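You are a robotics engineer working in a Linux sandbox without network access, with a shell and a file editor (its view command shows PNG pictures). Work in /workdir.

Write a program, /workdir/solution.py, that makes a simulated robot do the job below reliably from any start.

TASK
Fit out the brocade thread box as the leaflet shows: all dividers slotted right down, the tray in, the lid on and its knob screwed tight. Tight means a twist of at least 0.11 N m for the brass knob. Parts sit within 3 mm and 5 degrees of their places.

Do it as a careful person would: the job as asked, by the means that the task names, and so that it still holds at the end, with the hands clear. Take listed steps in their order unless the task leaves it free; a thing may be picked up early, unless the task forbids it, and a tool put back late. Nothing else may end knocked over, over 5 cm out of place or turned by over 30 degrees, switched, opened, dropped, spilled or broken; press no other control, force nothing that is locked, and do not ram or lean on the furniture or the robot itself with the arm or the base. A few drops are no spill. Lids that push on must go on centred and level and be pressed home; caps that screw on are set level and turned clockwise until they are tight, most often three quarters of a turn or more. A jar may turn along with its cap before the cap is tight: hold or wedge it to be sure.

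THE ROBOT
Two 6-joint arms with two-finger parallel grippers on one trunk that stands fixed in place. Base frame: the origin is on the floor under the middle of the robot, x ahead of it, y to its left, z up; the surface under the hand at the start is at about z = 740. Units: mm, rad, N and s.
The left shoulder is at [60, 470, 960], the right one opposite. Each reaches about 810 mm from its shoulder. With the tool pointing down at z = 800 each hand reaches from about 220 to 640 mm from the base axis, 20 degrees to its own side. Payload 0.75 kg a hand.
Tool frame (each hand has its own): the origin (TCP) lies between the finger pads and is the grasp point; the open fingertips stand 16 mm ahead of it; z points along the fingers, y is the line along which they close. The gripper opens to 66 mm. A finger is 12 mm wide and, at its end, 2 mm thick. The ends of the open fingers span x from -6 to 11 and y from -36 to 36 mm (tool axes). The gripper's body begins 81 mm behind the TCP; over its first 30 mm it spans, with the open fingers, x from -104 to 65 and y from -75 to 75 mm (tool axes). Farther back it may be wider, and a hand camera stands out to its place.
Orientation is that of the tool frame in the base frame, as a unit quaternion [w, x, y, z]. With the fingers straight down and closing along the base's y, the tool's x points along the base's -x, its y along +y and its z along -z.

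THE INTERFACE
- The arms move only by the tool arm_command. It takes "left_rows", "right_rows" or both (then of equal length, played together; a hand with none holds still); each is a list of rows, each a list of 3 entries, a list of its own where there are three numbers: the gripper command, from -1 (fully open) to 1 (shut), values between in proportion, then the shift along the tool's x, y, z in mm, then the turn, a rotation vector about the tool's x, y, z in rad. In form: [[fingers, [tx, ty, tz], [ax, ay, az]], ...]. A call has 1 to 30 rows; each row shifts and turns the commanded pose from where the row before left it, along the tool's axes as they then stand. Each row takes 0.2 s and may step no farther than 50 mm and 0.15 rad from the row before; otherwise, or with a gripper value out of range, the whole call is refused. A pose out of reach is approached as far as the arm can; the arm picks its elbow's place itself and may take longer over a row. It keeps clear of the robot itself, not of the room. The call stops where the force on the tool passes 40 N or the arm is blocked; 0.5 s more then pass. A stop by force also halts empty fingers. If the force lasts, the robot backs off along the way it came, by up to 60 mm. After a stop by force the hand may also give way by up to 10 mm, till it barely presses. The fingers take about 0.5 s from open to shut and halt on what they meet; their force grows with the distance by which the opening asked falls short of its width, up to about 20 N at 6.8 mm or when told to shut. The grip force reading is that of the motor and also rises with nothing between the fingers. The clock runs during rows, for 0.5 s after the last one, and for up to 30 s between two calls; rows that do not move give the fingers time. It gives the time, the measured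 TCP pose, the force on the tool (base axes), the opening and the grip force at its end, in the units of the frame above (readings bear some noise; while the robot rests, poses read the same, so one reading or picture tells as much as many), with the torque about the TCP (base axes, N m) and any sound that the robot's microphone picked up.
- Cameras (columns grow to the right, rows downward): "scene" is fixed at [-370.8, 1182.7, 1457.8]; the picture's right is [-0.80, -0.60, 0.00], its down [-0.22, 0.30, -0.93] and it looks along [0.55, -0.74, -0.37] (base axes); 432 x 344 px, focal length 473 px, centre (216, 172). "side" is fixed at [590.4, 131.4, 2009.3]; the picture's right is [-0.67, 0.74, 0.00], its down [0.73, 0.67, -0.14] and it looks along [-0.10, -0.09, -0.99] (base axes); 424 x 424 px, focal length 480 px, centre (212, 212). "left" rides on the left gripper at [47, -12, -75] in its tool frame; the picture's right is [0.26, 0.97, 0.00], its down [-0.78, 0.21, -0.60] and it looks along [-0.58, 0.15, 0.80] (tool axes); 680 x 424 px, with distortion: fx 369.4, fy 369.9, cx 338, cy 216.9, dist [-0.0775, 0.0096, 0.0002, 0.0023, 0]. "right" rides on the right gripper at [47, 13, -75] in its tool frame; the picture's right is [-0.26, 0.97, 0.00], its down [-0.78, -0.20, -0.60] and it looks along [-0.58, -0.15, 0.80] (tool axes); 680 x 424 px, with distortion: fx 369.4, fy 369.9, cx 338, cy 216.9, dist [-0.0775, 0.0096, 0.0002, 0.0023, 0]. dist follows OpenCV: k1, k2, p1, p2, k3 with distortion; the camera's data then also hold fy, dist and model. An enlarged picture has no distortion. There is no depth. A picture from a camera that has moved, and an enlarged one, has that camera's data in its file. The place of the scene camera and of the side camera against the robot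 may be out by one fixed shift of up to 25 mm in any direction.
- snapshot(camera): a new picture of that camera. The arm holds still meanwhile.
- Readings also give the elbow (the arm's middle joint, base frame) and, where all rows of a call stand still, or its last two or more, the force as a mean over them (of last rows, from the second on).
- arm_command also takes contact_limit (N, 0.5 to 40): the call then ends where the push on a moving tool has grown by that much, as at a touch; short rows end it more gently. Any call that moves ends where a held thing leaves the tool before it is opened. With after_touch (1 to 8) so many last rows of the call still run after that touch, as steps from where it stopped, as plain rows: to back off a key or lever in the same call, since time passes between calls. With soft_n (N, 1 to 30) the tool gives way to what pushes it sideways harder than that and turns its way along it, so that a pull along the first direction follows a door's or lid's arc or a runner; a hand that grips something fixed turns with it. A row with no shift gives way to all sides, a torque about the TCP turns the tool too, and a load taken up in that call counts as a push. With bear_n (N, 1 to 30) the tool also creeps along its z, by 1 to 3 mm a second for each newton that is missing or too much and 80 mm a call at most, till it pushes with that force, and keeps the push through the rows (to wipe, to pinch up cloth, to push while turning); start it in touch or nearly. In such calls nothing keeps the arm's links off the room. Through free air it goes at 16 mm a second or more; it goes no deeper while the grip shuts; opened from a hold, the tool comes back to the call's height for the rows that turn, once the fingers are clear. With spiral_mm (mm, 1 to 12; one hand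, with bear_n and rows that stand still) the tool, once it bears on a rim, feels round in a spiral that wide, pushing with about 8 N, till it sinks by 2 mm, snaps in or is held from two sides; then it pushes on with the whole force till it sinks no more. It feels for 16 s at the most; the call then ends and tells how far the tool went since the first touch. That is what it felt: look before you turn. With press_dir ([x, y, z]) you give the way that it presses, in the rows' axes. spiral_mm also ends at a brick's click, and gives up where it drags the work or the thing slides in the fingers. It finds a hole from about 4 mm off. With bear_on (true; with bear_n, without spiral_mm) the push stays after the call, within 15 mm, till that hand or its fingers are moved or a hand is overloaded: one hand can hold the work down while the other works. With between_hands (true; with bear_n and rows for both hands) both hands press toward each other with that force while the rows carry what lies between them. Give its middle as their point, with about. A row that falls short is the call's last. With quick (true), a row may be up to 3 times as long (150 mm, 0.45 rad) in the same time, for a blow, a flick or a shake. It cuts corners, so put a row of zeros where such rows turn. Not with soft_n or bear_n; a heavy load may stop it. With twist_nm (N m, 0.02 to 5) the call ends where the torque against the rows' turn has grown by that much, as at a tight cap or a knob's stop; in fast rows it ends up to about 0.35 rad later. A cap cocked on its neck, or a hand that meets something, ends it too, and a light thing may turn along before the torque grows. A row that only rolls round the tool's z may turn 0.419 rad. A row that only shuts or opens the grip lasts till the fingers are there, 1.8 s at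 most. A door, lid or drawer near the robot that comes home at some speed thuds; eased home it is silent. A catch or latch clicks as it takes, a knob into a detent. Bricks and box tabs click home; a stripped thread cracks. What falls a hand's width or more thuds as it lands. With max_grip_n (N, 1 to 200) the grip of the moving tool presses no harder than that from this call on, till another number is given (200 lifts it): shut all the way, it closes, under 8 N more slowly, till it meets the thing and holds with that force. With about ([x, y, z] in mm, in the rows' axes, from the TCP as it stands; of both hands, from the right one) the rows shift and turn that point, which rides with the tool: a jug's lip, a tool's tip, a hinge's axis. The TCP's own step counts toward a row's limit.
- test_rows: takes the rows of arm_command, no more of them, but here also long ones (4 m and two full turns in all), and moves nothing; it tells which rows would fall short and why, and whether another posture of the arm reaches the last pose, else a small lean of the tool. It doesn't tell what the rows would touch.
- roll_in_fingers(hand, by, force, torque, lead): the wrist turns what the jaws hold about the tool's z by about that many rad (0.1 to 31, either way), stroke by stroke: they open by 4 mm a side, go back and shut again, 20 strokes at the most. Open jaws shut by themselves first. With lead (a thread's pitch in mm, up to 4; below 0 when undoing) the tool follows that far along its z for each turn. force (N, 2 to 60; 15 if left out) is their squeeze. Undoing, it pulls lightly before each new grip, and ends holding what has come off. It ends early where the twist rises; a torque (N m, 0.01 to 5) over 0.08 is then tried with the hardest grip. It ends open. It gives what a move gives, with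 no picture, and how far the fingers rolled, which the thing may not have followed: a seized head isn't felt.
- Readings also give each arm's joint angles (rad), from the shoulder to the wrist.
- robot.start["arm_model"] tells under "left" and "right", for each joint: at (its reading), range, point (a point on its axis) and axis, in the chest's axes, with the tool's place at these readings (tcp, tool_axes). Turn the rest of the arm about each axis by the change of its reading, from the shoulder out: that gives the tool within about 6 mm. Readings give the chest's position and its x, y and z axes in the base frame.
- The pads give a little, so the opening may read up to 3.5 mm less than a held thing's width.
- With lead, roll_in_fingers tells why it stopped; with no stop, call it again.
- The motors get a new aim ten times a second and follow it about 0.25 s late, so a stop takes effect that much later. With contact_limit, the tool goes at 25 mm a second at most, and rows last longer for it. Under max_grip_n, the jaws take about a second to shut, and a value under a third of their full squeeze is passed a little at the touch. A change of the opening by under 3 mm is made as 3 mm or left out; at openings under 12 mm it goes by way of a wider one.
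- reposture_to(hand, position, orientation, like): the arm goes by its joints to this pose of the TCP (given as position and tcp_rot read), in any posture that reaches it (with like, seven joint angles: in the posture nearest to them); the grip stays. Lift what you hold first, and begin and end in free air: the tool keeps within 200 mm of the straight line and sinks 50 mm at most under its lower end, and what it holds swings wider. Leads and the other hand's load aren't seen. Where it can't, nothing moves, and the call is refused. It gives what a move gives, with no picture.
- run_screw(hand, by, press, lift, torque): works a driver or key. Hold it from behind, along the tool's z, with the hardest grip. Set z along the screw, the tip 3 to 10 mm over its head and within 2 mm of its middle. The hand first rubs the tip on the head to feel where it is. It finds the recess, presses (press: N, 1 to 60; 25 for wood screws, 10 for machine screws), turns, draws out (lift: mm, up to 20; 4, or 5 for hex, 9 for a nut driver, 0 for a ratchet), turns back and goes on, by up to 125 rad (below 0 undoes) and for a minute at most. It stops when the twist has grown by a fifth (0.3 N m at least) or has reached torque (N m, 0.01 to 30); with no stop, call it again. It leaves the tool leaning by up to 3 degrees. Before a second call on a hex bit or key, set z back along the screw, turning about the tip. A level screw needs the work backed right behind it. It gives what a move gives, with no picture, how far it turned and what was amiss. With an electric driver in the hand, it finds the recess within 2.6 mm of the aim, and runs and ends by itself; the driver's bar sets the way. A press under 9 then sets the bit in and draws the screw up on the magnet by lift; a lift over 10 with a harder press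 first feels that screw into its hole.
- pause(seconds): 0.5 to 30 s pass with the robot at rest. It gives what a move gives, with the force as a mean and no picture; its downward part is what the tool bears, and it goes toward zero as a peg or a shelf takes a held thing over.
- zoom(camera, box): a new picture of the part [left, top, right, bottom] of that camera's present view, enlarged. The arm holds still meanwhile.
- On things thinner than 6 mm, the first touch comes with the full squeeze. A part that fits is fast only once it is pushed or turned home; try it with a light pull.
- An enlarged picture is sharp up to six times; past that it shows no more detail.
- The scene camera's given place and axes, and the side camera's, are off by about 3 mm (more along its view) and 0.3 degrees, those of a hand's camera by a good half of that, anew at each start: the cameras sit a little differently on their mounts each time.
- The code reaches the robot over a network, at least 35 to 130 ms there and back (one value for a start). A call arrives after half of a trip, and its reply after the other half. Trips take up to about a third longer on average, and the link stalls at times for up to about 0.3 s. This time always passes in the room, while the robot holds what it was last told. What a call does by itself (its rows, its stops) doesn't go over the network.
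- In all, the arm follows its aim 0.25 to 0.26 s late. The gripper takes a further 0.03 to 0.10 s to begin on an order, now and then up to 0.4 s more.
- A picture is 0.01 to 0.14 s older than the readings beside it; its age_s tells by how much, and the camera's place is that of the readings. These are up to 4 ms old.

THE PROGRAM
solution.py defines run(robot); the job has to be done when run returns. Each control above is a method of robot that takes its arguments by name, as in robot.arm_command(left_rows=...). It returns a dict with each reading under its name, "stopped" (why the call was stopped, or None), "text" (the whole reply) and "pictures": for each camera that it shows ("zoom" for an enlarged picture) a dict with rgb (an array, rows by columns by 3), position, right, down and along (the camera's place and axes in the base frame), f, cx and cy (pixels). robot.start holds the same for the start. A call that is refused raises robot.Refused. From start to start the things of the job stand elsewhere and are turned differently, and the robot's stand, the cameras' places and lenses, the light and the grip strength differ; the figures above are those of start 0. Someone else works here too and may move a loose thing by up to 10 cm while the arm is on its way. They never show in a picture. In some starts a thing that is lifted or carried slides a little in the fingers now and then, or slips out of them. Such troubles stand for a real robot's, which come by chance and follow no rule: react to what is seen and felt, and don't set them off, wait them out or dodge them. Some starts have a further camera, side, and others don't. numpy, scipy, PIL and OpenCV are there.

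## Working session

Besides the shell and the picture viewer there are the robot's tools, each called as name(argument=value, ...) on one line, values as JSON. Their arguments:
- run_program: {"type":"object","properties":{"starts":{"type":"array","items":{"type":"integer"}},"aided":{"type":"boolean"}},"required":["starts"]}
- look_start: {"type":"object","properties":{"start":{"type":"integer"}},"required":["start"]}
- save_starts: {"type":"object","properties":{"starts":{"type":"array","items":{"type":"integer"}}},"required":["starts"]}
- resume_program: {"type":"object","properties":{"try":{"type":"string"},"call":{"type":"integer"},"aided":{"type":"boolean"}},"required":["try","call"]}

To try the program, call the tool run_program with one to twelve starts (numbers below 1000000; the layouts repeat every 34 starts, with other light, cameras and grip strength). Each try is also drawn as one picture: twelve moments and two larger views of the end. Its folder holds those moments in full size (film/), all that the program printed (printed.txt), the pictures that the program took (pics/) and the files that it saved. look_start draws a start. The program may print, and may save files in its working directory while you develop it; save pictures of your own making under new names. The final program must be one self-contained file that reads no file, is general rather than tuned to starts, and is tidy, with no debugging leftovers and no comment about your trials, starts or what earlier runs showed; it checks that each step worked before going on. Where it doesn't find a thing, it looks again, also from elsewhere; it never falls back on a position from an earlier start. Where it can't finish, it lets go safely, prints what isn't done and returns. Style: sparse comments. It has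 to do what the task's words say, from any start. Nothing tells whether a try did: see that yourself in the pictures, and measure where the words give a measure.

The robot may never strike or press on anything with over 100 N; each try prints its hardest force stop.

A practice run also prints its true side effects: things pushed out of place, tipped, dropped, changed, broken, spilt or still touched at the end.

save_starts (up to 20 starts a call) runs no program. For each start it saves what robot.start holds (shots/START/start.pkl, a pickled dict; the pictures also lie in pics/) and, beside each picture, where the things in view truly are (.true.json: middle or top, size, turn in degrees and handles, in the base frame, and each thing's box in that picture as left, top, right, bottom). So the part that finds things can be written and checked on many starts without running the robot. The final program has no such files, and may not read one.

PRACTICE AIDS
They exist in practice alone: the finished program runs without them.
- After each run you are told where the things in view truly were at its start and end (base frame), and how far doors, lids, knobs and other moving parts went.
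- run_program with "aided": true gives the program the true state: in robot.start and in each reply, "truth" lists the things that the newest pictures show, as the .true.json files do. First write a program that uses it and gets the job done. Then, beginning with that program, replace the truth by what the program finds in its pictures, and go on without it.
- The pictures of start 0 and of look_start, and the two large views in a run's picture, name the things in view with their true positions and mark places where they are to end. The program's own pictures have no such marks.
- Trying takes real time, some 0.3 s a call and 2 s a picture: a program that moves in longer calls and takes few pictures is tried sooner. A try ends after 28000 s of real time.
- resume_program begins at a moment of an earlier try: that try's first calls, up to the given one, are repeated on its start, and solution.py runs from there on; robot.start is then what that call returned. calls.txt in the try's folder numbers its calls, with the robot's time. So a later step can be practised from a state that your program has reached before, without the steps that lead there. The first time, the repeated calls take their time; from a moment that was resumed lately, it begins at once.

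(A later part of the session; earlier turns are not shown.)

```bash
cd /workdir && cat src/b_shapes.py && cat tools/hook.py && cat exp_plumb.py tools/dropper.py tail.py exp.py
```

```text
# ---------------------------------------------------------------- the parts

BOX = np.array([200., 140., 78.])
WALL, FLOOR, LEDGE, LINER = 5., 4., 44., 5.
TRAY = np.array([188., 128., 26.])
TRAY_WALL, TRAY_FLOOR, SPINE_TOP = 3., 3., 25.
CARD, SLOT, MOUTH, CORNER = 3., 3.8, 2.5, 4.
LID, PLUG, STUD = np.array([206., 146., 10.]), 6., 10.
KNOB, NECK = (26., 18.), 6.
# The tilts in degrees at which the knob can come to rest.
KNOB_RESTS = {'knob': 0, 'tipped knob': 44, 'sideways knob': 90, 'upturned knob': 180}
RAIL, RAILS_AT, RACK_SLOTS = (12., 320., 12.), (-38., 38.), np.arange(-140., 141., 40.)
LONG_AT, CROSS_AT = (-21.5, 21.5), (-47., 0., 47.)
SPOKES = np.array([rot([0, 0, np.pi * i / 12])[:, 0] for i in range(24)])
# The knob's neck and head, each a stack of rings.
KNOB_BODY = [np.vstack([r * SPOKES + z * UP for r, z in rings])
             for rings in (((8.1, 0), (8.1, 4)), ((8.1, 4), (13, 5.8), (13, 16.2), (7, 17.5), (0, 18)))]
BRIGHT = unit([1, 1, 1])
HUES = {'long': unit([1, -.7, -.3]), 'cross': unit([-1, .6, .4]), 'low': unit([.7, .3, -1]), 'tray': unit([-1, 0, 1])}


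class Shape:
    """Edges of a part as points, each with the two faces that meet there, and the blocks that hide them."""

    def __init__(self, hue=None, creases=.5, dark=False):
        self.hue, self.creases, self.dark, self.rows, self.blocks = hue, creases, dark, [], []

    def edge(self, a, b, n1, n2, convex=True, key=None, step=4., weight=1., tinted=True):
        a, b, n1, n2 = (np.array(v, float) for v in (a, b, n1, n2))
        t = unit(b - a)
        into = unit(np.cross(n1, t))
        into *= np.sign(into @ n2) * (-1 if convex else 1)
        n = max(1, int(np.linalg.norm(b - a) / step + .47))
        key = np.zeros(3) if key is None else key
        hue = self.hue if tinted and self.hue is not None else np.zeros(3)
        for s in (np.arange(n) + .5) / n:
            self.rows.append(np.r_[a + s * (b - a), t, n1, n2, into, key, hue, weight])

    def ring(self, hx, hy, z, n1, outward, **more):
        for sx, sy in ((1, 0), (-1, 0), (0, 1), (0, -1)):
            c, d = np.array([sx * hx, sy * hy, z]), np.array([abs(sy) * hx, abs(sx) * hy, 0])
            self.edge(c - d, c + d, n1, (sx * outward, sy * outward, 0), **more)

    def posts(self, hx, hy, z0, z1, convex=True, **more):
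        s = 1 if convex else -1
        for sx in (-1, 1):
            for sy in (-1, 1):
                self.edge((sx * hx, sy * hy, z0), (sx * hx, sy * hy, z1), (s * sx, 0, 0), (0, s * sy, 0), convex, **more)

    def block(self, lo, hi):
        self.blocks.append(np.sort([lo, hi], axis=0))

    def shell(self, size, wall, floor):
        hx, hy, h = size[0] / 2, size[1] / 2, size[2]
        self.block((-hx, -hy, 0), (hx, hy, floor))
        for s in (-1, 1):
            self.block((s * hx, -hy, 0), (s * (hx - wall), hy, h))
            self.block((-hx, s * hy, 0), (hx, s * (hy - wall), h))

    def card(self, length, z0, z1, slots, depth, corner):
        """An upright card along x; slots are cut from above if depth > 0, else from below."""
        h = length / 2

        def side(z, d):
            line = [(-h + corner, z)]
            for x in slots if d else ():
                m = np.sign(d) * MOUTH
                line += [(x - SLOT / 2 - MOUTH, z), (x - SLOT / 2, z - m), (x - SLOT / 2, z - d),
                         (x + SLOT / 2, z - d), (x + SLOT / 2, z - m), (x + SLOT / 2 + MOUTH, z)]
            return line + [(h - corner, z)]
        loop = (side(z0, min(depth, 0)) + [(h, z0 + corner), (h, z1 - corner)]
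                + side(z1, max(depth, 0))[::-1] + [(-h, z1 - corner), (-h, z0 + corner)])
        for (xa, za), (xb, zb) in zip(loop, loop[1:] + loop[:1]):
            if np.hypot(xb - xa, zb - za) < 4.5:
                continue
            n = unit([zb - za, 0, xa - xb])
            for s in (-1, 1):
                y = s * CARD / 2
                self.edge((xa, y, za), (xb, y, zb), n, (0, s, 0), key=BRIGHT if n[2] > .9 else None,
                          step=4. if abs(n[2]) > .9 else 2.5)
        self.block((-h, -CARD / 2, z0), (h, CARD / 2, z1))

    def done(self):
        r = np.array(self.rows)
        self.points, self.tangents, self.n1, self.n2, self.into, self.keys, self.hues = np.split(r[:, :21], 7, axis=1)
        self.weights = r[:, 21]
        self.blocks = np.array(self.blocks, float)
        lo, hi = self.points.min(0), self.points.max(0)
        self.corners = np.array([(x, y, z) for x in (lo[0], hi[0]) for y in (lo[1], hi[1]) for z in (lo[2], hi[2])])
        self.middle = (lo + hi) / 2
        return self


def box_shape():
    s = Shape()
    hx, hy, h = BOX[0] / 2, BOX[1] / 2, BOX[2]
    ix, iy = hx - WALL, hy - WALL
    s.ring(hx, hy, h, UP, 1, key=BRIGHT, step=5.)
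    s.ring(ix, iy, h, UP, -1, key=BRIGHT, step=5.)
    s.ring(hx, hy, 0, -UP, 1, step=10., weight=.5)
    s.posts(hx, hy, 0, h, step=8.)
    s.shell(BOX, WALL, FLOOR)
    for e in (-1, 1):
        x = e * (ix - LINER)
        cuts = (-iy - SLOT / 2,) + LONG_AT + (iy + SLOT / 2,)
        for a, b in zip(cuts, cuts[1:]):
            s.edge((x, a + 5, LEDGE), (x, b - 5, LEDGE), UP, (-e, 0, 0), key=BRIGHT, step=6.)
            s.edge((e * ix, a + 5, LEDGE), (e * ix, b - 5, LEDGE), UP, (-e, 0, 0), False, key=BRIGHT, step=6.)
            s.block((x, a + SLOT / 2, 0), (e * ix, b - SLOT / 2, LEDGE))
        for y in LONG_AT:
            for d in (-1, 1):
                s.edge((x, y + d * SLOT / 2, FLOOR + 6), (x, y + d * SLOT / 2, LEDGE - 4), (-e, 0, 0), (0, -d, 0), step=5.)
    return s.done()


def tray_shape():
    s = Shape(HUES['tray'])
    hx, hy, h = TRAY[0] / 2, TRAY[1] / 2, TRAY[2]
    s.ring(hx, hy, h, UP, 1, key=BRIGHT, step=5.)
    s.ring(hx - TRAY_WALL, hy - TRAY_WALL, h, UP, -1, key=BRIGHT, step=5.)
    s.ring(hx - TRAY_WALL, hy - TRAY_WALL, TRAY_FLOOR, UP, -1, convex=False, key=BRIGHT, step=8., weight=.7)
    s.ring(hx, hy, 0, -UP, 1, step=8., weight=.7, tinted=False)
    s.posts(hx, hy, 0, h, tinted=False)
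    s.shell(TRAY, TRAY_WALL, TRAY_FLOOR)
    s.card(TRAY[0] - 2 * TRAY_WALL, TRAY_FLOOR, SPINE_TOP, CROSS_AT, 11., CORNER)
    return s.done()


def lid_shape():
    s = Shape(-BRIGHT, creases=0., dark=True)
    hx, hy = LID[:2] / 2 - .2
    s.ring(hx, hy, LID[2], UP, 1, step=5.)
    s.ring(hx, hy, PLUG, -UP, 1, step=5., weight=.3)
    s.block((-hx, -hy, PLUG), (hx, hy, LID[2]))
    return s.done()


def knob_shape():
    """The room that the knob takes up, however it rests."""
    s, r = Shape(), KNOB[0] / 2
    s.ring(r, r, KNOB[1], UP, 1)
    s.posts(r, r, 0, KNOB[1])
    s.block((-.7 * r, -.7 * r, 0), (.7 * r, .7 * r, KNOB[1]))
    return s.done()


def toppled(tilt):
    """The knob's pose at that tilt, in a level frame on the ground under the middle of its head."""
    T = pose(R=rot([0, np.radians(tilt), 0])) @ pose((0, 0, -(NECK + KNOB[1]) / 2))
    return raised(T, -apply(T, np.vstack(KNOB_BODY))[:, 2].min())


def rack_shape():
    s = Shape(-BRIGHT)
    ends = np.r_[-RAIL[1] / 2, np.repeat(RACK_SLOTS, 2) + np.tile([-2, 2], len(RACK_SLOTS)), RAIL[1] / 2]
    w, h = RAIL[0] / 2, RAIL[2]
    for x, (a, b) in product(RAILS_AT, ends.reshape(-1, 2)):
        for e, y in ((-1, a), (1, b)):
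            s.edge((x + e * w, a, h), (x + e * w, b, h), UP, (e, 0, 0), key=BRIGHT, step=7.)
            s.edge((x + e * w, a, 0), (x + e * w, b, 0), -UP, (e, 0, 0), step=12., weight=.4)
            if abs(y) == RAIL[1] / 2:
                s.edge((x - w, y, h), (x + w, y, h), UP, (0, e, 0), key=BRIGHT, step=2.)
        s.block((x - w, a, 0), (x + w, b, h))
    return s.done()


def fingers_shape():
    """The outline of the open fingertips as their own hand's camera sees it, in the tool's frame."""
    s = Shape(-BRIGHT)
    for e in (-1, 1):
        s.edge((8, 33 * e, 15.85), (0, 33 * e, 15.9), (0, -e, 0), UP, step=.7)
        s.edge((8.65, 35 * e, 14), (15.45, 50 * e, -20), (1, 0, .3), (-.5, e, .5), step=2.4)
    s.block((-6, -36, 0), (-5, -35, 1))
    return s.done()


def divider_shape(kind):
    s = Shape(HUES[kind])
    length, height, slots, depth = DIVIDERS[kind]
    s.card(length, 0., height, slots, depth, CORNER)
    return s.done()


DIVIDERS = {'long': (189., 40., CROSS_AT, 20.), 'cross': (129., 40., LONG_AT, -20.), 'low': (121., 22., (0.,), -11.)}
SHAPES = {'fingers': fingers_shape(), 'box': box_shape(), 'tray': tray_shape(), 'lid': lid_shape(), 'knob': knob_shape(),
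          'rack': rack_shape(), **{kind: divider_shape(kind) for kind in DIVIDERS}}

# The solid parts of a hand that holds something thin, in the tool's frame.
GRIPPER = np.array([[(-9, -9, -8), (11, 9, 17)], [(-16, -22, -40), (20, 22, -8)], [(-22, -35, -60), (24, 35, -40)],
                    [(-28, -45, -81), (30, 45, -60)], [(-104, -75, -220), (65, 75, -81)]], float)


# ======== development hooks (never in the final program)
import pickle as _pk, time as _time, traceback as _tb
np.set_printoptions(precision=2, suppress=True, linewidth=200)
_LOG = open('log.txt', 'w'); _N = [0]; _TRUTH = {}; _T = [0.]
_KIND = {'low divider': 'low', 'cross divider': 'cross', 'long divider': 'long', 'lift-out tray': 'tray',
         'brocade thread box': 'box', 'brocade lid': 'lid', 'brass knob': 'knob'}
def log(*a):
    print('%6.1f c%d' % (_T[0], _TRUTH.get('calls', 0)), *a, file=_LOG, flush=True)
class Spy:
    def __init__(s, robot):
        s._r = robot; s.start = robot.start; s.Refused = robot.Refused; _TRUTH['now'] = robot.start.get('truth')
    def __getattr__(s, n):
        f = getattr(s._r, n)
        def call(**k):
            r = f(**k); _TRUTH['calls'] = _TRUTH.get('calls', 0) + 1; _TRUTH['reply'] = r
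            _T[0] = r.get('t', _T[0])
            if r.get('truth'): _TRUTH['now'] = r['truth']
            if r.get('pictures'): _TRUTH['pic'] = next(iter(r['pictures'].values()))
            if r.get('stopped'): log('STOPPED', n, r['stopped'])
            extra = [l for l in r['text'].split('\n') if not l.startswith(('t:', 'left', 'right', 'chest', 'arm_command stops so far', 'stops so far', 'stopped in')) and l.strip()]
            if extra and n not in ('snapshot', 'zoom'): log('TEXT', n, ' | '.join(extra)[:400])
            return r
        return call
def true_things():
    return [(_KIND[t['name']], turned([*t['centre'][:2], t['foot_top_z'][0]], np.radians(t['yaw'])), t) for t in _TRUTH['now'] or () if t['name'] in _KIND]
def show(T): return '%s yaw %.1f tilt %.1f' % (np.round(T[:3, 3], 1), np.degrees(yaw_of(T)), tilt_of(T))
def showd(d): return '%s %s' % (np.round(d[:3], 1), np.round(np.degrees(d[3:]), 1))
_view = Arm.view
def _v(self, reply):
    v = _view(self, reply); _N[0] += 1; v.n = _N[0]; v.canvas = v.rgb[:, :, ::-1].astype(np.uint8).copy()
    pic = dict(_TRUTH['pic']); pic['rgb'] = cv2.imencode('.png', np.asarray(pic['rgb']))[1]
    _pk.dump(dict(pic=pic, T=v.T, q=v.q, hand=self.name, opening=self.opening, truth=reply.get('truth')), open('v%03d.pkl' % v.n, 'wb'))
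    cv2.imwrite('v%03d.jpg' % v.n, v.canvas)
    return v
Arm.view = _v
_fit = fit
def fit(views, shape, T0, cov, others=(), tries=2):
    f = _fit(views, shape, T0, cov, others, tries); v = views[0]
    if hasattr(v, 'n'):
        kind = ([k for k in SHAPES if SHAPES[k] is shape] + ['?'])[0]
        tt = [(np.linalg.norm(T[:3, 3] - f.T[:3, 3]), t) for k, T, t in true_things() if k == kind]
        t = min(tt, key=lambda x: x[0])[1] if tt else None
        log('  fit v%03d %s %.2f/%d/%d' % (v.n, kind, f.score, f.count, f.shown), show(f.T), 'step', showd(offset(T0, f.T)),
            'true %s %s %s %s' % (t['centre'][:2], t['foot_top_z'][0], t['yaw'], t['tilt']) if t else '')
        for p in Edges(v, shape, f.T, others).uv:
            cv2.circle(v.canvas, tuple(np.rint(p * 16).astype(int)), 12, (0, 255, 255) if f.score > .5 else (0, 0, 255), -1, cv2.LINE_AA, 4)
        cv2.imwrite('v%03d.jpg' % v.n, v.canvas)
    return f
_cal = calibrate
def calibrate(arms, sightings, places):
    m = _cal(arms, sightings, places)
    if len(sightings) > 9:
        log('calib', [show(B) for B in places], m.round(1))
        for a in arms: log('  ', a.name, np.degrees(a.errors[:10]), a.errors[10:13], np.degrees(a.errors[13:]))
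    return m
_rows = Arm.rows; _JL = []
def _r(self, rows, **o):
    r = _rows(self, rows, **o)
    _JL.append((self.name, self.solve(self.aim, self.q), self.q, self.chain(self.q)[1], r[self.name + '_force'], r[self.name + '_ft_torque'], r['stopped'], len(rows)))
    _pk.dump(_JL, open('joints.pkl', 'wb'))
    return r
Arm.rows = _r

def checkpoint(c, name=''):
    import base64, zlib
    objs = c.arms + c.things + ([c.rest] if c.rest else [])
    def enc(v):
        if isinstance(v, (Thing, Arm)): return ('ref', [i for i, o in enumerate(objs) if o is v][0])
        if isinstance(v, list): return [enc(x) for x in v]
        if isinstance(v, tuple): return ('tuple', [enc(x) for x in v])
        if isinstance(v, View): return ('view', {k: x for k, x in v.__dict__.items() if k in ('h', 'w', 'f', 'c', 'dist', 'T')})
        return v
    dump = [{k: enc(v) for k, v in o.__dict__.items() if k not in ('robot', 'shape')} for o in objs + [c]]
    n = _TRUTH.get('calls', 0)
    open('state%04d.b64' % n, 'w').write(base64.b64encode(zlib.compress(_pk.dumps((dump, n, _N[0])))).decode())
    log('CHECKPOINT', n, name)
    if name in ('lid', 'knob', 'end'): leans(c, name)
def restore(robot, text):
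    import base64, zlib
    dump, n, v = _pk.loads(zlib.decompress(base64.b64decode(text)))
    _TRUTH['calls'] = n; _N[0] = v
    objs = [Arm.__new__(Arm), Arm.__new__(Arm)] + [Thing(d['kind']) for d in dump[2:-1]] + [Job(robot) if 0 else Job.__new__(Job)]
    def dec(v):
        if isinstance(v, list): return [dec(x) for x in v]
        if isinstance(v, tuple) and len(v) == 2 and isinstance(v[0], str):
            if v[0] == 'ref': return objs[v[1]]
            if v[0] == 'tuple': return tuple(dec(v[1]))
            w = View.__new__(View); w.__dict__.update(v[1]); return w
        return v
    for o, d in zip(objs, dump): o.__dict__.update({k: dec(v) for k, v in d.items()})
    for o in objs[:2] + objs[-1:]: o.robot = robot
    return objs[-1]
def tell(c, arm, s):
    t = None
    if _TRUTH.get('now'):
        arm.look()
        t = {k: x for k, T, x in true_things()}
        t = (np.array(t['knob']['centre']) - t['lid']['centre'], t['knob']['tilt'], t['lid']['centre'], t['lid']['tilt']) if 'knob' in t and 'lid' in t else None
    log('KNOB', s, np.round(c.knob.p - apply(c.lid.T, LID[2] * UP), 1), 't%.1f' % tilt_of(c.knob.T), arm.force, arm.opening, 'true', t)

def leans(c, s):
    if _TRUTH.get('now'):
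        t = c.robot.snapshot(camera='scene').get('truth') or []
        log('LEANS', s, *[[a['tilt'] for a in sorted(t, key=lambda a: a['centre'][1]) if a['name'].startswith(k)] for k in ('low', 'cross', 'long', 'lift', 'brocade lid')])
def tilt_of(T): return np.degrees(np.arccos(np.clip(T[2, 2], -1, 1)))
def truly(c, part, s):
    if _TRUTH.get('now'):
        t = [a for cam in ('scene', 'left') for a in c.robot.snapshot(camera=cam).get('truth') or [] if a['name'].startswith(part.kind)]
        if t:
            a = min(t, key=lambda a: np.linalg.norm(a['centre'] - part.middle))
            log('TRULY', s, part.kind, 'est-true', np.round(part.middle - a['centre'], 1), 'tilt %.0f/%s' % (tilt_of(part.T), a['tilt']), 'z', a['centre'][2])
def main(robot):
    c = restore(robot, STATE)
    cards = c.of_kind('low')
    grasps, costs = grasps_of('low')
    for card in cards:
        k = costs + c.left.strain(card.T @ grasps, 45)
        card.last_grasp = c.left, grasps[k.argmin()]
    leans(c, 'before')
    c.plumb(cards)
    leans(c, 'after')
    for n in range(3):
        for card in cards:
            arm, hold = card.last_grasp
            over = raised(card.T @ hold, 35)
            c.approach(arm, over)
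            arm.settle(over, 10, (2, 2, 3, 1, 1, 1), 2)
            c.straighten(arm, card, hold)
            c.leave(arm)
            c.park(arm)
            [c.lean_of(arm.mate, k) for k in cards]
            leans(c, 'again')
def true_card(c, part):
    t = c.robot.snapshot(camera='scene')['truth']
    a = [a for a in t if a['name'].startswith(part.kind)]
    return min(a, key=lambda a: np.linalg.norm(a['centre'] - part.middle))
def dropper(c, h, aside=(0, 0), tip=0.):
    real = c.rise
    def rise(a, z=CLEAR):
        if a.load:
            del c.rise
            T = a.tool(a.goal)
            U = a.drawn_in(raised(T, z - T[2, 3]))
            a.glide(between(T, U, (h - 20) / (z - T[2, 3])), 25, 0, 0)
            if any(aside): a.glide(pose((*aside, 0)) @ a.tool(a.goal), 20, 0, 0)
            if tip: a.glide(a.tool(a.goal) @ pose(R=rot([tip, 0, 0])), 20, 0, 0)
            log('DROP', '%.0f' % h)
            w = a.load
            a.grip(w + 4)
            a.glide(raised(a.tool(a.goal), 30), 25, 0, 0)
            a.grip(0)
            raise Slipped('let go on purpose')
        real(a, z)
    c.rise = rise
def fix(c):
    for a in c.arms: a.__dict__.setdefault('gentle', False)
def run(robot):
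    try: main(Spy(robot))
    except Exception as e:
        log(_tb.format_exc()); print('EXC',repr(e))
main = run
```

```bash
cd /workdir && cat src/d_arm.py && sed -n 1,270p src/c_vision.py
```

```text
# ---------------------------------------------------------------- the arms

JOINTS = [0, 1, 3, 4, 5, 6]
FRICTION = np.array([3, 15, -10, 5, 6, 3]) * 1e-3
REACH, HAND, OPEN, WRIST, TOUCH = 597., 200., 66., 2.8, 6.
# Likely size of the unknowns: six joint offsets, four joints' bend under weight, the camera's shift and turn.
ERRORS = np.r_[np.radians([.7, .7, .9, 2., 1.3, 3.5, .4, .4, .4, .4]), .4, .4, .4, np.radians([.2, .2, .2])]


class Trouble(Exception):
    """A step didn't work."""


class Lost(Trouble):
    """A part isn't where it was thought to be."""


class Slipped(Lost):
    """A part has left the fingers."""


class Arm:
    """Poses are true ones: the readings corrected by the errors that calibration finds."""

    def __init__(self, robot, name):
        start, model = robot.start, robot.start['arm_model'][name]
        chest = pose(start['chest position'], square(start['chest axes']))
        self.robot, self.name = robot, name
        self.side = 1 if name == 'left' else -1
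        self.zero, self.limits = (np.array(model[k], float)[JOINTS] for k in ('at', 'range'))
        self.points = apply(chest, np.array(model['point'])[JOINTS])
        self.axes = unit(np.array(model['axis'])[JOINTS] @ chest[:3, :3].T)
        self.shoulder = self.points[1]
        self.home = chest @ pose(model['tcp'], square(model['tool_axes']))
        self.errors = np.zeros(len(ERRORS))
        self.q, self.goal, self.aim = self.zero, self.zero, self.home
        self.droop = np.zeros(6)
        self.width, self.load, self.mate, self.gentle = OPEN, None, None, False
        self.read(start)
        self.lens = View(start['pictures'][name])
        self.mount = inv(self.chain(self.q)[0]) @ self.lens.T

    def chain(self, q):
        """The tool's pose as it would be read at these joint angles, and its Jacobian."""
        R, p, J = np.eye(3), np.zeros(3), np.zeros((6, 6))
        for i, (point, axis) in enumerate(zip(self.points, self.axes)):
            J[i, :3], J[i, 3:] = R @ point + p, R @ axis
            R = R @ rot(axis * (q[i] - self.zero[i]))
            p = J[i, :3] - R @ point
        T = pose(p, R) @ self.home
        J[:, :3] = np.cross(J[:, 3:], T[:3, 3] - J[:, :3])
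        return T, J.T

    def solve(self, T, q):
        for _ in range(40):
            F, J = self.chain(q)
            miss = np.r_[T[:3, 3] - F[:3, 3], HAND * rotvec(T[:3, :3] @ F[:3, :3].T)]
            if np.abs(miss).max() < .01:
                return q
            J[3:] *= HAND
            step = np.linalg.solve(J.T @ J + 4 * np.eye(6), J.T @ miss)
            q = q + step * min(1, .4 / np.abs(step).max())
        return None

    def bend(self, q, errors=None):
        errors = self.errors if errors is None else errors
        return errors[:6] + np.r_[0, errors[6:10] * self.chain(q)[1][2, 1:5] / [500, 300, 200, 200], 0]

    def tool(self, q=None, errors=None):
        q = self.q if q is None else q
        return self.chain(q + self.bend(q, errors))[0]

    @property
    def T(self):
        return self.tool()

    def camera(self, q, errors=None):
        return nudge(self.tool(q, errors) @ self.mount, (self.errors if errors is None else errors)[10:])

    def stretch(self, T):
        """How far the wrist is from the shoulder, plus what the shoulder's limit costs when the wrist is low."""
        out = T[..., :3, 3] - HAND * T[..., :3, 2] - self.shoulder
        return np.linalg.norm(out, axis=-1) + np.clip(3 - out[..., 2] / 4.2, 0, 30)

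    def wrist_bend(self, T):
        """The angle between forearm and tool; the wrist works badly when it is nearly straight."""
        out = T[..., :3, 3] - HAND * T[..., :3, 2] - self.shoulder
        way = unit(out)
        along = np.minimum(np.linalg.norm(out, axis=-1, keepdims=True) / (REACH + 9), 1)
        forearm = along * way - np.sqrt(1 - along ** 2) * unit(UP - way * way[..., 2:])
        return np.arccos(np.clip((forearm * T[..., :3, 2]).sum(-1), -1, 1))

    def strain(self, T, lift):
        """How ill it suits the arm to be at these poses and as much above them; infinite where it can't."""
        far = np.maximum(self.stretch(T), self.stretch(raised(T, lift)))
        out = T[..., :2, 3] - self.shoulder[:2]
        twist = np.degrees(np.abs(wrap(np.arctan2(-T[..., 0, 1], T[..., 1, 1]) - np.arctan2(out[..., 1], out[..., 0]))))
        bend = self.wrist_bend(T)
        cost = np.maximum(far - 555, 0) ** 2 / 80 + twist / 16 + 25 * np.maximum(.7 - bend, 0)
        return np.where((far < REACH - 2) & (twist < 125) & (bend > .42), cost, np.inf)

    def unease(self, T):
        """The strain at poses in which the hand leans far, with what leaning across the arm's plane adds."""
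        across = unit(np.cross(UP, T[..., :3, 3] - self.shoulder))
        awry = (T[..., :3, 2] * across).sum(-1) ** 2 + (1 + T[..., 2, 2]) ** 2 + np.maximum(.9 - self.wrist_bend(T), 0)
        return self.strain(T, 0) + 40 * awry

    def joints(self, T, near=None):
        """The joint readings at which the tool is at T, or None."""
        if self.stretch(T) > REACH + 6:
            return None
        if near is None:
            out = T[:3, 3] - HAND * T[:3, 2] - self.shoulder
            way = np.arctan2(out[1], out[0])
            near = np.array([-self.side * way, .4, 1.2, 0, 1.3, self.side * wrap(np.arctan2(-T[0, 1], T[1, 1]) - way)])
        q = self.solve(T, near)
        if q is None:
            return None
        q = q - self.bend(q - self.bend(q))
        q[5] = wrap(q[5])
        fine = (q > self.limits[:, 0] + .01).all() and (q < self.limits[:, 1] - .01).all()
        return q if fine and q[2] > .2 and q[4] > .3 and abs(q[3]) < 1.9 else None

    def can(self, *poses):
        return all(self.joints(T) is not None for T in poses)

    def drawn_in(self, T, margin=8.):
        """T, moved level toward the shoulder as far as is needed to reach it."""
        inward = unit((self.shoulder - T[:3, 3] + HAND * T[:3, 2]) * [1, 1, 0])
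        for _ in range(4):
            T = pose(inward * max(self.stretch(T) - REACH + margin, 0)) @ T
        return T

    def read(self, reply):
        w, x, y, z = reply[self.name + '_tcp_rot']
        T = pose(reply[self.name + '_position'], Rotation.from_quat([x, y, z, w]).as_matrix())
        coarse = np.array(reply[self.name + '_joint angles'], float)[JOINTS]
        q = self.solve(T, coarse)
        self.q = coarse if q is None else q
        self.opening, self.force = reply[self.name + '_opening'], np.array(reply[self.name + '_force'])
        self.twist = reply[self.name + '_ft_torque'][2]

    def rebase(self):
        """Takes the present pose as the commanded one, after a call that the robot has cut short or steered itself."""
        self.goal, self.aim = self.q, self.chain(self.q)[0]

    def rows(self, rows, **options):
        grip = 1 - 2 * self.width / OPEN
        rows = [[grip, np.asarray(d[:3], float).tolist(), np.asarray(d[3:], float).tolist()] for d in rows]
        reply = self.robot.arm_command(**{self.name + '_rows': rows}, **options)
        self.read(reply)
        if self.load and not self.holds(self.load):
            self.load = None
            self.rebase()
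            raise Slipped(f'a part slipped out of the {self.name} hand')
        return reply

    def holds(self, width):
        return -min(.65 * width, 3.6) < self.opening - width < 2

    def follow(self, path, **options):
        """Runs through these joint readings, one a row. Returns why it was stopped, if it was."""
        poses = [self.aim]
        for q in path:
            A, B = poses[-1], self.chain(q - self.droop)[0]
            d = offset(A, B)
            n = int(max(np.linalg.norm(d[:3]) / 49, np.linalg.norm(d[3:]) / .148)) + 1
            poses += [between(A, B, (i + 1) / n) for i in range(n)]
        rows = [offset(A, B) for A, B in zip(poses, poses[1:])]
        self.goal, self.aim = path[-1], poses[-1]
        for i in range(0, len(rows), 30):
            stopped = self.rows(rows[i:i + 30], **options)['stopped']
            if stopped:
                self.rebase()
                return stopped
        return None

    def travel(self, *poses):
        """Goes through free air, by the joints, by way of these poses."""
        path = [self.goal]
        for T in poses:
            a, b = path[-1], self.joints(T)
            if b is None:
                raise Trouble(f'the {self.name} arm has no posture for a pose')
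            marks = [self.chain(a + s * (b - a))[0] for s in np.linspace(0, 1, 9)]
            steps = np.array([offset(A, B) for A, B in zip(marks, marks[1:])])
            shift, turn = np.linalg.norm(steps.reshape(-1, 2, 3), axis=2).max(0)
            n = int(8 * max(shift / 32, turn / .11)) + 2
            s = np.arange(1, n + 1) / n
            path += [a + t * (b - a) for t in s - np.sin(2 * np.pi * s) / 20]
        stopped = self.follow(path[1:] + path[-1:])
        if stopped:
            raise Trouble(f'the {self.name} arm was stopped: {stopped}')

    def line(self, T, pace):
        A = self.tool(self.goal)
        d = offset(A, T)
        n = int(max(np.linalg.norm(d[:3]), 200 * np.linalg.norm(d[3:])) / pace) + 1
        path = [self.goal]
        for i in range(n):
            path.append(self.joints(between(A, T, (i + 1) / n), path[-1]))
            if path[-1] is None:
                raise Trouble(f'a pose is beyond the reach of the {self.name} arm')
        return path[1:]

    def glide(self, T, pace=10., shake=1., rest=8, **options):
        """Goes straight to T. A tremble about as large as the joints' friction keeps them from lagging."""
        path = self.line(T, pace)
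        sizes = np.r_[np.full(len(path), shake), np.linspace(1.2, .7, rest) * shake]
        path += path[-1:] * rest
        sizes *= (-1) ** (np.arange(len(sizes))[::-1] // 2)
        path = [q + FRICTION * size for q, size in zip(path, sizes)] + path[-1:]
        return self.follow(path, **options)

    def settle(self, T, pace=10., within=(1., 1., 2., .5, .5, .5), tries=3, frame=None):
        """Glides to T and learns how far the joints droop there, till the frame is within so many mm and degrees.

        Returns False if the hand has come down on something."""
        frame = pose(T[:3, 3]) if frame is None else frame
        for i in range(tries):
            if self.glide(T, pace, 1.2) or self.force[2] > TOUCH:
                return False
            miss = offset(frame, self.T @ inv(T) @ frame)
            good = (np.abs(np.r_[miss[:3], np.degrees(miss[3:])]) < within).all()
            log('   settle', i, showd(miss), self.force)  #dev
            self.droop = self.droop + (self.q - self.goal) * (.25 if good else (.75, .5, .35)[min(i, 2)])
            if good:
                break
        return True

    def rub(self, force, shift=(0, 0, 0), rows=8, **options):
        """Bears straight down with that force while the tool is shifted."""
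        R = self.aim[:3, :3]
        self.rows([np.r_[R.T @ shift / rows, 0, 0, 0]] * rows, bear_n=force, press_dir=(-R[2]).tolist(), **options)
        self.rebase()

    def roll(self, angle, rate=.4, sink=0., **options):
        """Turns the tool about its own axis, clockwise for fingers that point down. Returns why it was stopped."""
        n = int(abs(angle) / rate) + 1
        stopped = self.rows([[0, 0, sink / n, 0, 0, angle / n]] * n, **options)['stopped']
        self.goal, self.aim = self.goal - np.eye(6)[5] * self.side * angle, nudge(self.aim, [0, 0, sink, 0, 0, angle])
        if stopped or 'bear_n' in options:
            self.rebase()
        return stopped

    def wind(self, angle):
        """Rolls the wrist to that angle from its middle."""
        self.roll(self.side * self.goal[5] + angle)

    def grip(self, width, gentle=False):
        options = {'max_grip_n': 5 if gentle else 200} if gentle != self.gentle else {}
        self.width, self.load, self.gentle = width, None, gentle
        self.rows([np.zeros(6)], **options)

    def look(self, points=None):
        """A picture from this hand once it has come to rest, enlarged about the points if there are any."""
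        reply = self.robot.pause(seconds=.6)
        for arm in (self, self.mate):
            arm.read(reply)
        if points is None:
            return self.view(self.robot.snapshot(camera=self.name))
        uv = self.lens.pixels(apply(inv(self.camera(self.q)), points))
        size = np.array([self.lens.w, self.lens.h])
        half = size / 2 * np.clip(((uv.max(0) - uv.min(0) + 30) / size).max(), .2, 1)
        middle = np.clip((uv.max(0) + uv.min(0)) / 2, half, size - half)
        return self.view(self.robot.zoom(camera=self.name, box=np.r_[middle - half, middle + half].tolist()))

    def view(self, reply):
        view = View(next(iter(reply['pictures'].values())))
        view.q, view.T, view.other = self.q, self.camera(self.q), self.mate.T
        view.hide_fingers(self.name, self.opening)
        return view

    def find_mount(self, views):
        """Learns from the fingertips in its pictures how the camera truly sits on the hand."""
        views = [copy(v) for v in views]
        for v in views:
            v.T, v.hidden = self.mount, np.zeros_like(v.hidden)
        found = fit(views, SHAPES['fingers'], pose(), carried(spread(2., .17), inv(self.mount)), tries=3)
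        if found.good(.5):
            self.mount = inv(found.T) @ self.mount

    def viewpoint(self, target, azimuth, elevation, distance, roll=0.):
        """The tool pose from which the camera sees the target between the fingertips; azimuth is that of the sight line."""
        R = pointing(azimuth, np.radians(67) - elevation) @ rot([self.side * .12, 0, 0])
        ray = rot([0, 0, azimuth]) @ [np.cos(elevation), 0, -np.sin(elevation)]
        R = rot(ray * roll) @ R
        return pose(target - distance * ray - R @ self.mount[:3, 3], R)

    def bearing(self, p):
        return np.arctan2(p[1] - self.shoulder[1], p[0] - self.shoulder[0])


# ---------------------------------------------------------------- vision

# What the left hand's fingers cover of its own camera's view, at unit distance; the right hand is its mirror image.
OPEN_FINGERS = ([(-1.1, -.28), (-.29, -.35), (-.28, -.2), (-.74, .7), (-1.1, .7)],
                [(.3, -.19), (1.1, .2), (1.1, .7), (.4, .7), (.25, -.08)])
SHUT_FINGERS = ([(.02, -.26), (-.62, -.14), (-.78, .3), (-1., .7), (1.1, .7), (.86, .1), (.48, .03)],)


class View:
    """A picture with its camera's pose T; hidden marks the pixels that the hand's own fingers cover."""

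    def __init__(self, pic):
        self.rgb = np.asarray(pic['rgb'], np.float32)
        self.h, self.w = self.rgb.shape[:2]
        self.f = np.array([pic['f'], pic.get('fy', pic['f'])], float)
        self.c = np.array([pic['cx'], pic['cy']], float) - .5
        self.dist = np.array(pic.get('dist', np.zeros(5)), float)
        self.T = pose(pic['position'], square([pic['right'], pic['down'], pic['along']]))
        self.hidden = np.zeros((self.h, self.w), np.uint8)
        self.smooth = cv2.GaussianBlur(self.rgb, (0, 0), .7)
        self.light = np.percentile(self.rgb[::4, ::4].mean(2), 85)
        self.maps = {}

    def hide_fingers(self, hand, opening):
        for outline in (OPEN_FINGERS if opening > 8 else ()) + (SHUT_FINGERS if opening < 60 else ()):
            corners = np.array(outline) * [100 if hand == 'left' else -100, 100]
            cv2.fillPoly(self.hidden, [np.int32(self.pixels(np.c_[corners, np.full(len(corners), 100.)]))], 1)

    def pixels(self, C):
        """Pixels of points given in the camera's frame."""
        n = np.clip(C[..., :2] / np.maximum(C[..., 2:], 1.), -1.8, 1.8)
        if self.dist.any():
            k1, k2, p1, p2, k3 = self.dist
            x, y = n[..., 0], n[..., 1]
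            r = x * x + y * y
            n = np.stack([x * k + 2 * p1 * x * y + p2 * (r + 2 * x * x), y * k + p1 * (r + 2 * y * y) + 2 * p2 * x * y], -1)
        return n * self.f + self.c

    def project(self, P):
        return self.pixels(apply(inv(self.T), P))

    def on_plane(self, uv, z):
        K = np.array([[self.f[0], 0, self.c[0]], [0, self.f[1], self.c[1]], [0, 0, 1]])
        n = cv2.undistortPoints(np.asarray(uv, float).reshape(-1, 1, 2), K, self.dist)[:, 0]
        d = np.c_[n, np.ones(len(n))] @ self.T[:3, :3].T
        return self.T[:3, 3] + d * ((z - self.T[2, 3]) / np.minimum(d[:, 2:], -1e-3))

    def clear(self, uv, margin=3):
        x, y = np.round(uv[..., 0]).astype(int), np.round(uv[..., 1]).astype(int)
        ok = (x >= margin) & (x < self.w - margin) & (y >= margin) & (y < self.h - margin)
        return ok & (self.hidden[np.clip(y, 0, self.h - 1), np.clip(x, 0, self.w - 1)] == 0)


def blocked(eye, P, blocks, slack=.4):
    """Which of the points P lie behind one of the blocks, seen from eye."""
    d = eye - P
    d = np.where(np.abs(d) < 1e-9, 1e-9, d)[:, None]
    a, b = (blocks[:, 0] + slack - P[:, None]) / d, (blocks[:, 1] - slack - P[:, None]) / d
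    near, far = np.minimum(a, b).max(2), np.maximum(a, b).min(2)
    return ((near < far) & (far > 0) & (near < 1)).any(1)


def showing(shape, eye):
    """Which of a shape's edge points show from an eye in its frame, and how squarely their two faces look at it."""
    look = unit(eye - shape.points)
    c1, c2 = (shape.n1 * look).sum(1), (shape.n2 * look).sum(1)
    ok = (np.maximum(c1, c2) > 0) & (np.abs((shape.tangents * look).sum(1)) < .97)
    if not shape.creases:
        ok &= np.minimum(c1, c2) <= 0
    return ok & ~blocked(eye, shape.points, shape.blocks), c1, c2


class Edges:
    """The edge points of a shape at pose T that a view should show; others are (blocks, pose) that may hide them."""

    def __init__(self, view, shape, T, others=()):
        ok, c1, c2 = showing(shape, apply(inv(T), view.T[:3, 3]))
        M = inv(view.T) @ T
        C = apply(M, shape.points)
        ok &= (C[:, 2] > 20) & view.clear(view.pixels(C))
        for blocks, U in others:
            ok &= ~blocked(apply(inv(U), view.T[:3, 3]), apply(inv(U) @ T, shape.points), blocks)
        P, c1, c2 = shape.points[ok], c1[ok], c2[ok]
        self.view, self.points, self.weights, self.dark = view, P, shape.weights[ok], shape.dark

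        def px(Q):
            return view.pixels(apply(M, Q))
        self.uv = px(P)
        self.along = unit(px(P + .1 * shape.tangents[ok]) - self.uv)
        normal = self.along[:, ::-1] * [1, -1]
        # Normals point toward the first face if it shows, else toward the part.
        toward = np.where((c1 > 0)[:, None], shape.into[ok], -shape.n1[ok])
        self.normal = normal * np.where((normal * (px(P + .1 * toward) - self.uv)).sum(1) < 0, -1, 1)[:, None]
        crease = (c1 > 0) & (c2 > 0)
        self.keys = np.where(crease[:, None], shape.keys[ok], shape.hues[ok])
        self.weights = self.weights * np.where(crease & ~shape.keys[ok].any(1), shape.creases, 1.)
        moves = [np.broadcast_to(e, P.shape) for e in np.eye(3)] + [np.cross(e, P) for e in np.eye(3)]
        self.J = np.stack([((px(P + 1e-3 * m) - self.uv) * self.normal).sum(1) * 1e3 for m in moves], 1)

    def profiles(self, reach):
        """Edge strength along each normal, -reach to reach pixels: on a scale up to 1, and as plain slope."""
        steps = np.arange(-reach - 1, reach + 2)
        at = (self.uv[:, None] + steps[:, None] * self.normal[:, None]).astype(np.float32)
        line = 0
        for k in (-3, -1.5, 0, 1.5, 3):
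            m = at + (k * self.along[:, None]).astype(np.float32)
            line = line + cv2.remap(self.view.smooth, m[..., 0], m[..., 1], cv2.INTER_LINEAR, borderMode=cv2.BORDER_REPLICATE) / 5
        slope = line[:, 2:] - line[:, :-2]
        g = slope / (line[:, 1:-1] + 25)
        size = np.linalg.norm(g, axis=2)
        lean = (g * self.keys[:, None]).sum(2)
        size = np.where(self.keys.any(1)[:, None], np.clip(4 * lean, 0, size), size)
        size *= self.view.clear(at[:, 1:-1], 1)
        strength = size ** 2 / (size ** 2 + .12 ** 2)
        if self.dark:
            # A glint or the pattern on a dark part has more dark beyond it; its outline has not.
            gray = np.pad(line.mean(2), ((0, 0), (3, 0)), 'edge')
            beyond = np.minimum(np.minimum(gray[:, :-5], gray[:, 1:-4]), gray[:, 2:-3])
            strength *= np.clip(beyond / self.view.light * 3 - .8, 0, 1)
        return strength, np.linalg.norm(slope, axis=2) * (size > .06)


class Fit:
    def __init__(self, T, cov, score=0., count=0, shown=0):
        self.T, self.cov, self.score, self.count, self.shown = T, cov, score, count, shown

    def good(self, score=.5, count=40):
        return self.score >= score and self.count >= count


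def peaks(slope):
    """Local maxima of the profiles, with their fractional offsets."""
    a, b, c = slope[:, :-2], slope[:, 1:-1], slope[:, 2:]
    top = (b > a) & (b >= c) & (b > 0)
    fraction = np.clip(.5 * (a - c) / np.minimum(a - 2 * b + c, -1e-6), -.5, .5)
    return np.pad(top, ((0, 0), (1, 1))), np.pad(fraction, ((0, 0), (1, 1)))


def vote(sets, centre, cov, rng):
    """The pose step, drawn from about centre, that puts most edge points on edges."""
    J = np.vstack([e.J for e in sets])
    w = np.concatenate([e.weights for e in sets])
    reach = int(np.clip(np.percentile(np.abs(J @ centre) + 3 * np.sqrt(((J @ cov) * J).sum(1)), 90), 5, 70))
    got = [e.profiles(reach) for e in sets]
    marks = np.pad(np.vstack([s * peaks(p)[0] for s, p in got]), ((0, 0), (12, 12)))
    rows, info = np.arange(len(J)), np.linalg.inv(cov)
    mean, now = centre, cov
    for _ in range(9):
        blur = float(np.clip(.35 * np.median(np.sqrt(((J @ now) * J).sum(1))), .9, 5))
        field = marks.copy()
        for k in range(1, int(2.5 * blur) + 1):
            near = np.exp(-.5 * (k / blur) ** 2) * marks
            field[:, k:] = np.maximum(field[:, k:], near[:, :-k])
            field[:, :-k] = np.maximum(field[:, :-k], near[:, k:])
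        D = mean + rng.standard_normal((700, 6)) @ np.linalg.cholesky(now).T
        at = np.clip(np.rint(D @ J.T).astype(int) + reach + 12, 0, field.shape[1] - 1)
        score = field[rows, at] @ w / w.sum() - .002 * (((D - centre) @ info) * (D - centre)).sum(1)
        best = D[np.argsort(-score)[:35]]
        mean, now = best.mean(0), 1.3 * np.cov(best.T) + .05 * now
    return mean


def fit(views, shape, T0, cov, others=(), tries=2):
    """Fits a shape's pose to the views, given that it lies at T0 with that covariance."""
    rng = np.random.default_rng(0)
    best, info = Fit(T0, cov), np.linalg.inv(cov)

    def edges(T):
        sets = [Edges(v, shape, T, others) for v in views]
        return [e for e in sets if len(e.uv)]
    for _ in range(tries):
        T = T0
        for scale in (1., .15):
            sets = edges(T)
            if sum(len(e.uv) for e in sets) < 12:
                return best
            T = nudge(T, vote(sets, np.zeros(6), cov * scale, rng))
        result = None
        for gate in (3., 2., 1.5, 1.2, 1.2):
            sets = edges(T)
            if not sets:
                break
            J = np.vstack([e.J for e in sets])
            w = np.concatenate([e.weights for e in sets])
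            strength, slope = (np.vstack(x) for x in zip(*[e.profiles(5) for e in sets]))
            top, frac = peaks(slope)
            where = np.arange(-5, 6) + frac
            scale = np.concatenate([np.full(len(e.uv), np.clip(e.view.f[0] / 900, 1, 1.6)) for e in sets])[:, None]
            merit = top * strength * np.exp(-.5 * (where / (gate * scale)) ** 2)
            rows, k = np.arange(len(J)), merit.argmax(1)
            miss, merit = where[rows, k], merit[rows, k]
            W = w * merit / 1.5 ** 2
            H = (J.T * W) @ J + info
            T = nudge(T, np.linalg.solve(H, J.T @ (W * miss) + info @ offset(T, T0)))
            result = Fit(T, np.linalg.inv(H), float(w @ merit / w.sum()), int((merit > .3).sum()), len(merit))
        if result and result.score > best.score:
            best = result
        if best.score > .75:
            break
    return best


def edge_maps(view, slack):
    """Edge strength in eight directions, widened by slack pixels."""
    if slack not in view.maps:
        log = np.log(view.smooth + 25)
        gx, gy = cv2.Sobel(log, -1, 1, 0) / 4, cv2.Sobel(log, -1, 0, 1) / 4
        full = np.sqrt((gx * gx + gy * gy).sum(2)) + 1e-6
        maps = []
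        for a in np.arange(8) * np.pi / 8:
            g = np.linalg.norm(gx * np.float32(np.cos(a)) + gy * np.float32(np.sin(a)), axis=2)
            m = (g * g / (g * g + .15 ** 2) * (g > .95 * full) * (view.hidden == 0)).astype(np.float32)
            m = cv2.dilate(cv2.blur(m, (3, 3)), np.ones((slack, slack), np.uint8))
            m = cv2.GaussianBlur(m, (0, 0), slack / 3)
            maps.append(m - .7 * cv2.blur(m, (8 * slack, 8 * slack)))
        view.maps[slack] = np.array(maps)
    return view.maps[slack]


def merits(view, shape, T, shifts, slack):
    """How well the shape's edges meet the picture's when it is moved from T by each of the shifts."""
    keep = np.flatnonzero(showing(shape, apply(inv(T), view.T[:3, 3]))[0])
    keep = keep[::max(1, len(keep) // 80)]
    P, w = apply(T, shape.points[keep]), shape.weights[keep]
    d = view.project(P + shape.tangents[keep] @ T[:3, :3].T) - view.project(P)
    way = np.rint(np.arctan2(d[:, 0], -d[:, 1]) * 8 / np.pi).astype(int) % 8
    uv = view.project(P + shifts[:, None])
    x, y = np.clip(np.rint(uv), 0, [view.w - 1, view.h - 1]).astype(int).transpose(2, 0, 1)
    return (edge_maps(view, slack)[way, y, x] * view.clear(uv)) @ w / max(w.sum(), 1e-6)


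def sweep(view, shape, spots, turns, slack, lie=np.eye(4)):
    """The poses, among the spots and turns, at which the shape's edges best meet the picture's; best first."""
    spots = spots[view.clear(view.project(spots + shape.middle), -60)]
    tiles = np.floor(spots[:, :2] / 130) @ [1, 100]
    found = []
    for tile, turn in product(np.unique(tiles), turns):
        shifts = spots[tiles == tile]
        score = merits(view, shape, turned(shifts.mean(0), turn) @ lie, shifts - shifts.mean(0), slack)
        found += [(score[i], shifts[i], turn) for i in np.argsort(-score)[:40 // len(turns) + 1]]
    poses = []
    for _, p, turn in sorted(found, key=lambda f: -f[0]):
        if all(np.linalg.norm(p - T[:3, 3]) > 18 or abs(wrap(turn - yaw_of(T), np.pi)) > .2 for T in poses):
            poses.append(turned(p, turn))
            yield poses[-1] @ lie


def tint(view, shape, T):
    """How a shape at T differs from the ground around it, as the logarithm of the ratio of their colours."""
    rng = np.random.default_rng(0)
    blocks = shape.blocks[rng.integers(len(shape.blocks), size=300)]
    inner = blocks[:, 0] + (blocks[:, 1] - blocks[:, 0]) * rng.uniform(.15, .85, (300, 3))
    around = unit(rng.normal(size=(300, 3)) * [1, 1, 0]) * (np.abs(shape.corners[0, :2]).max() + rng.uniform(15, 60, (300, 1)))
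    colours = []
    for P in (inner, around):
        uv = view.project(apply(T, P))
        x, y = np.rint(uv[view.clear(uv)]).astype(int).T
        if len(x) < 30:
            return np.zeros(3)
        colours.append(np.log(view.smooth[y, x] + 8))
    bright = colours[1].sum(1) >= np.percentile(colours[1].sum(1), 50)
    return np.median(colours[0], axis=0) - np.median(colours[1][bright], axis=0)


def yellowness(view):
    """Over 1.3 on brass, but for its glints, and under 1 on the brocade and the wood."""
    log = np.log(view.smooth + 4)
```

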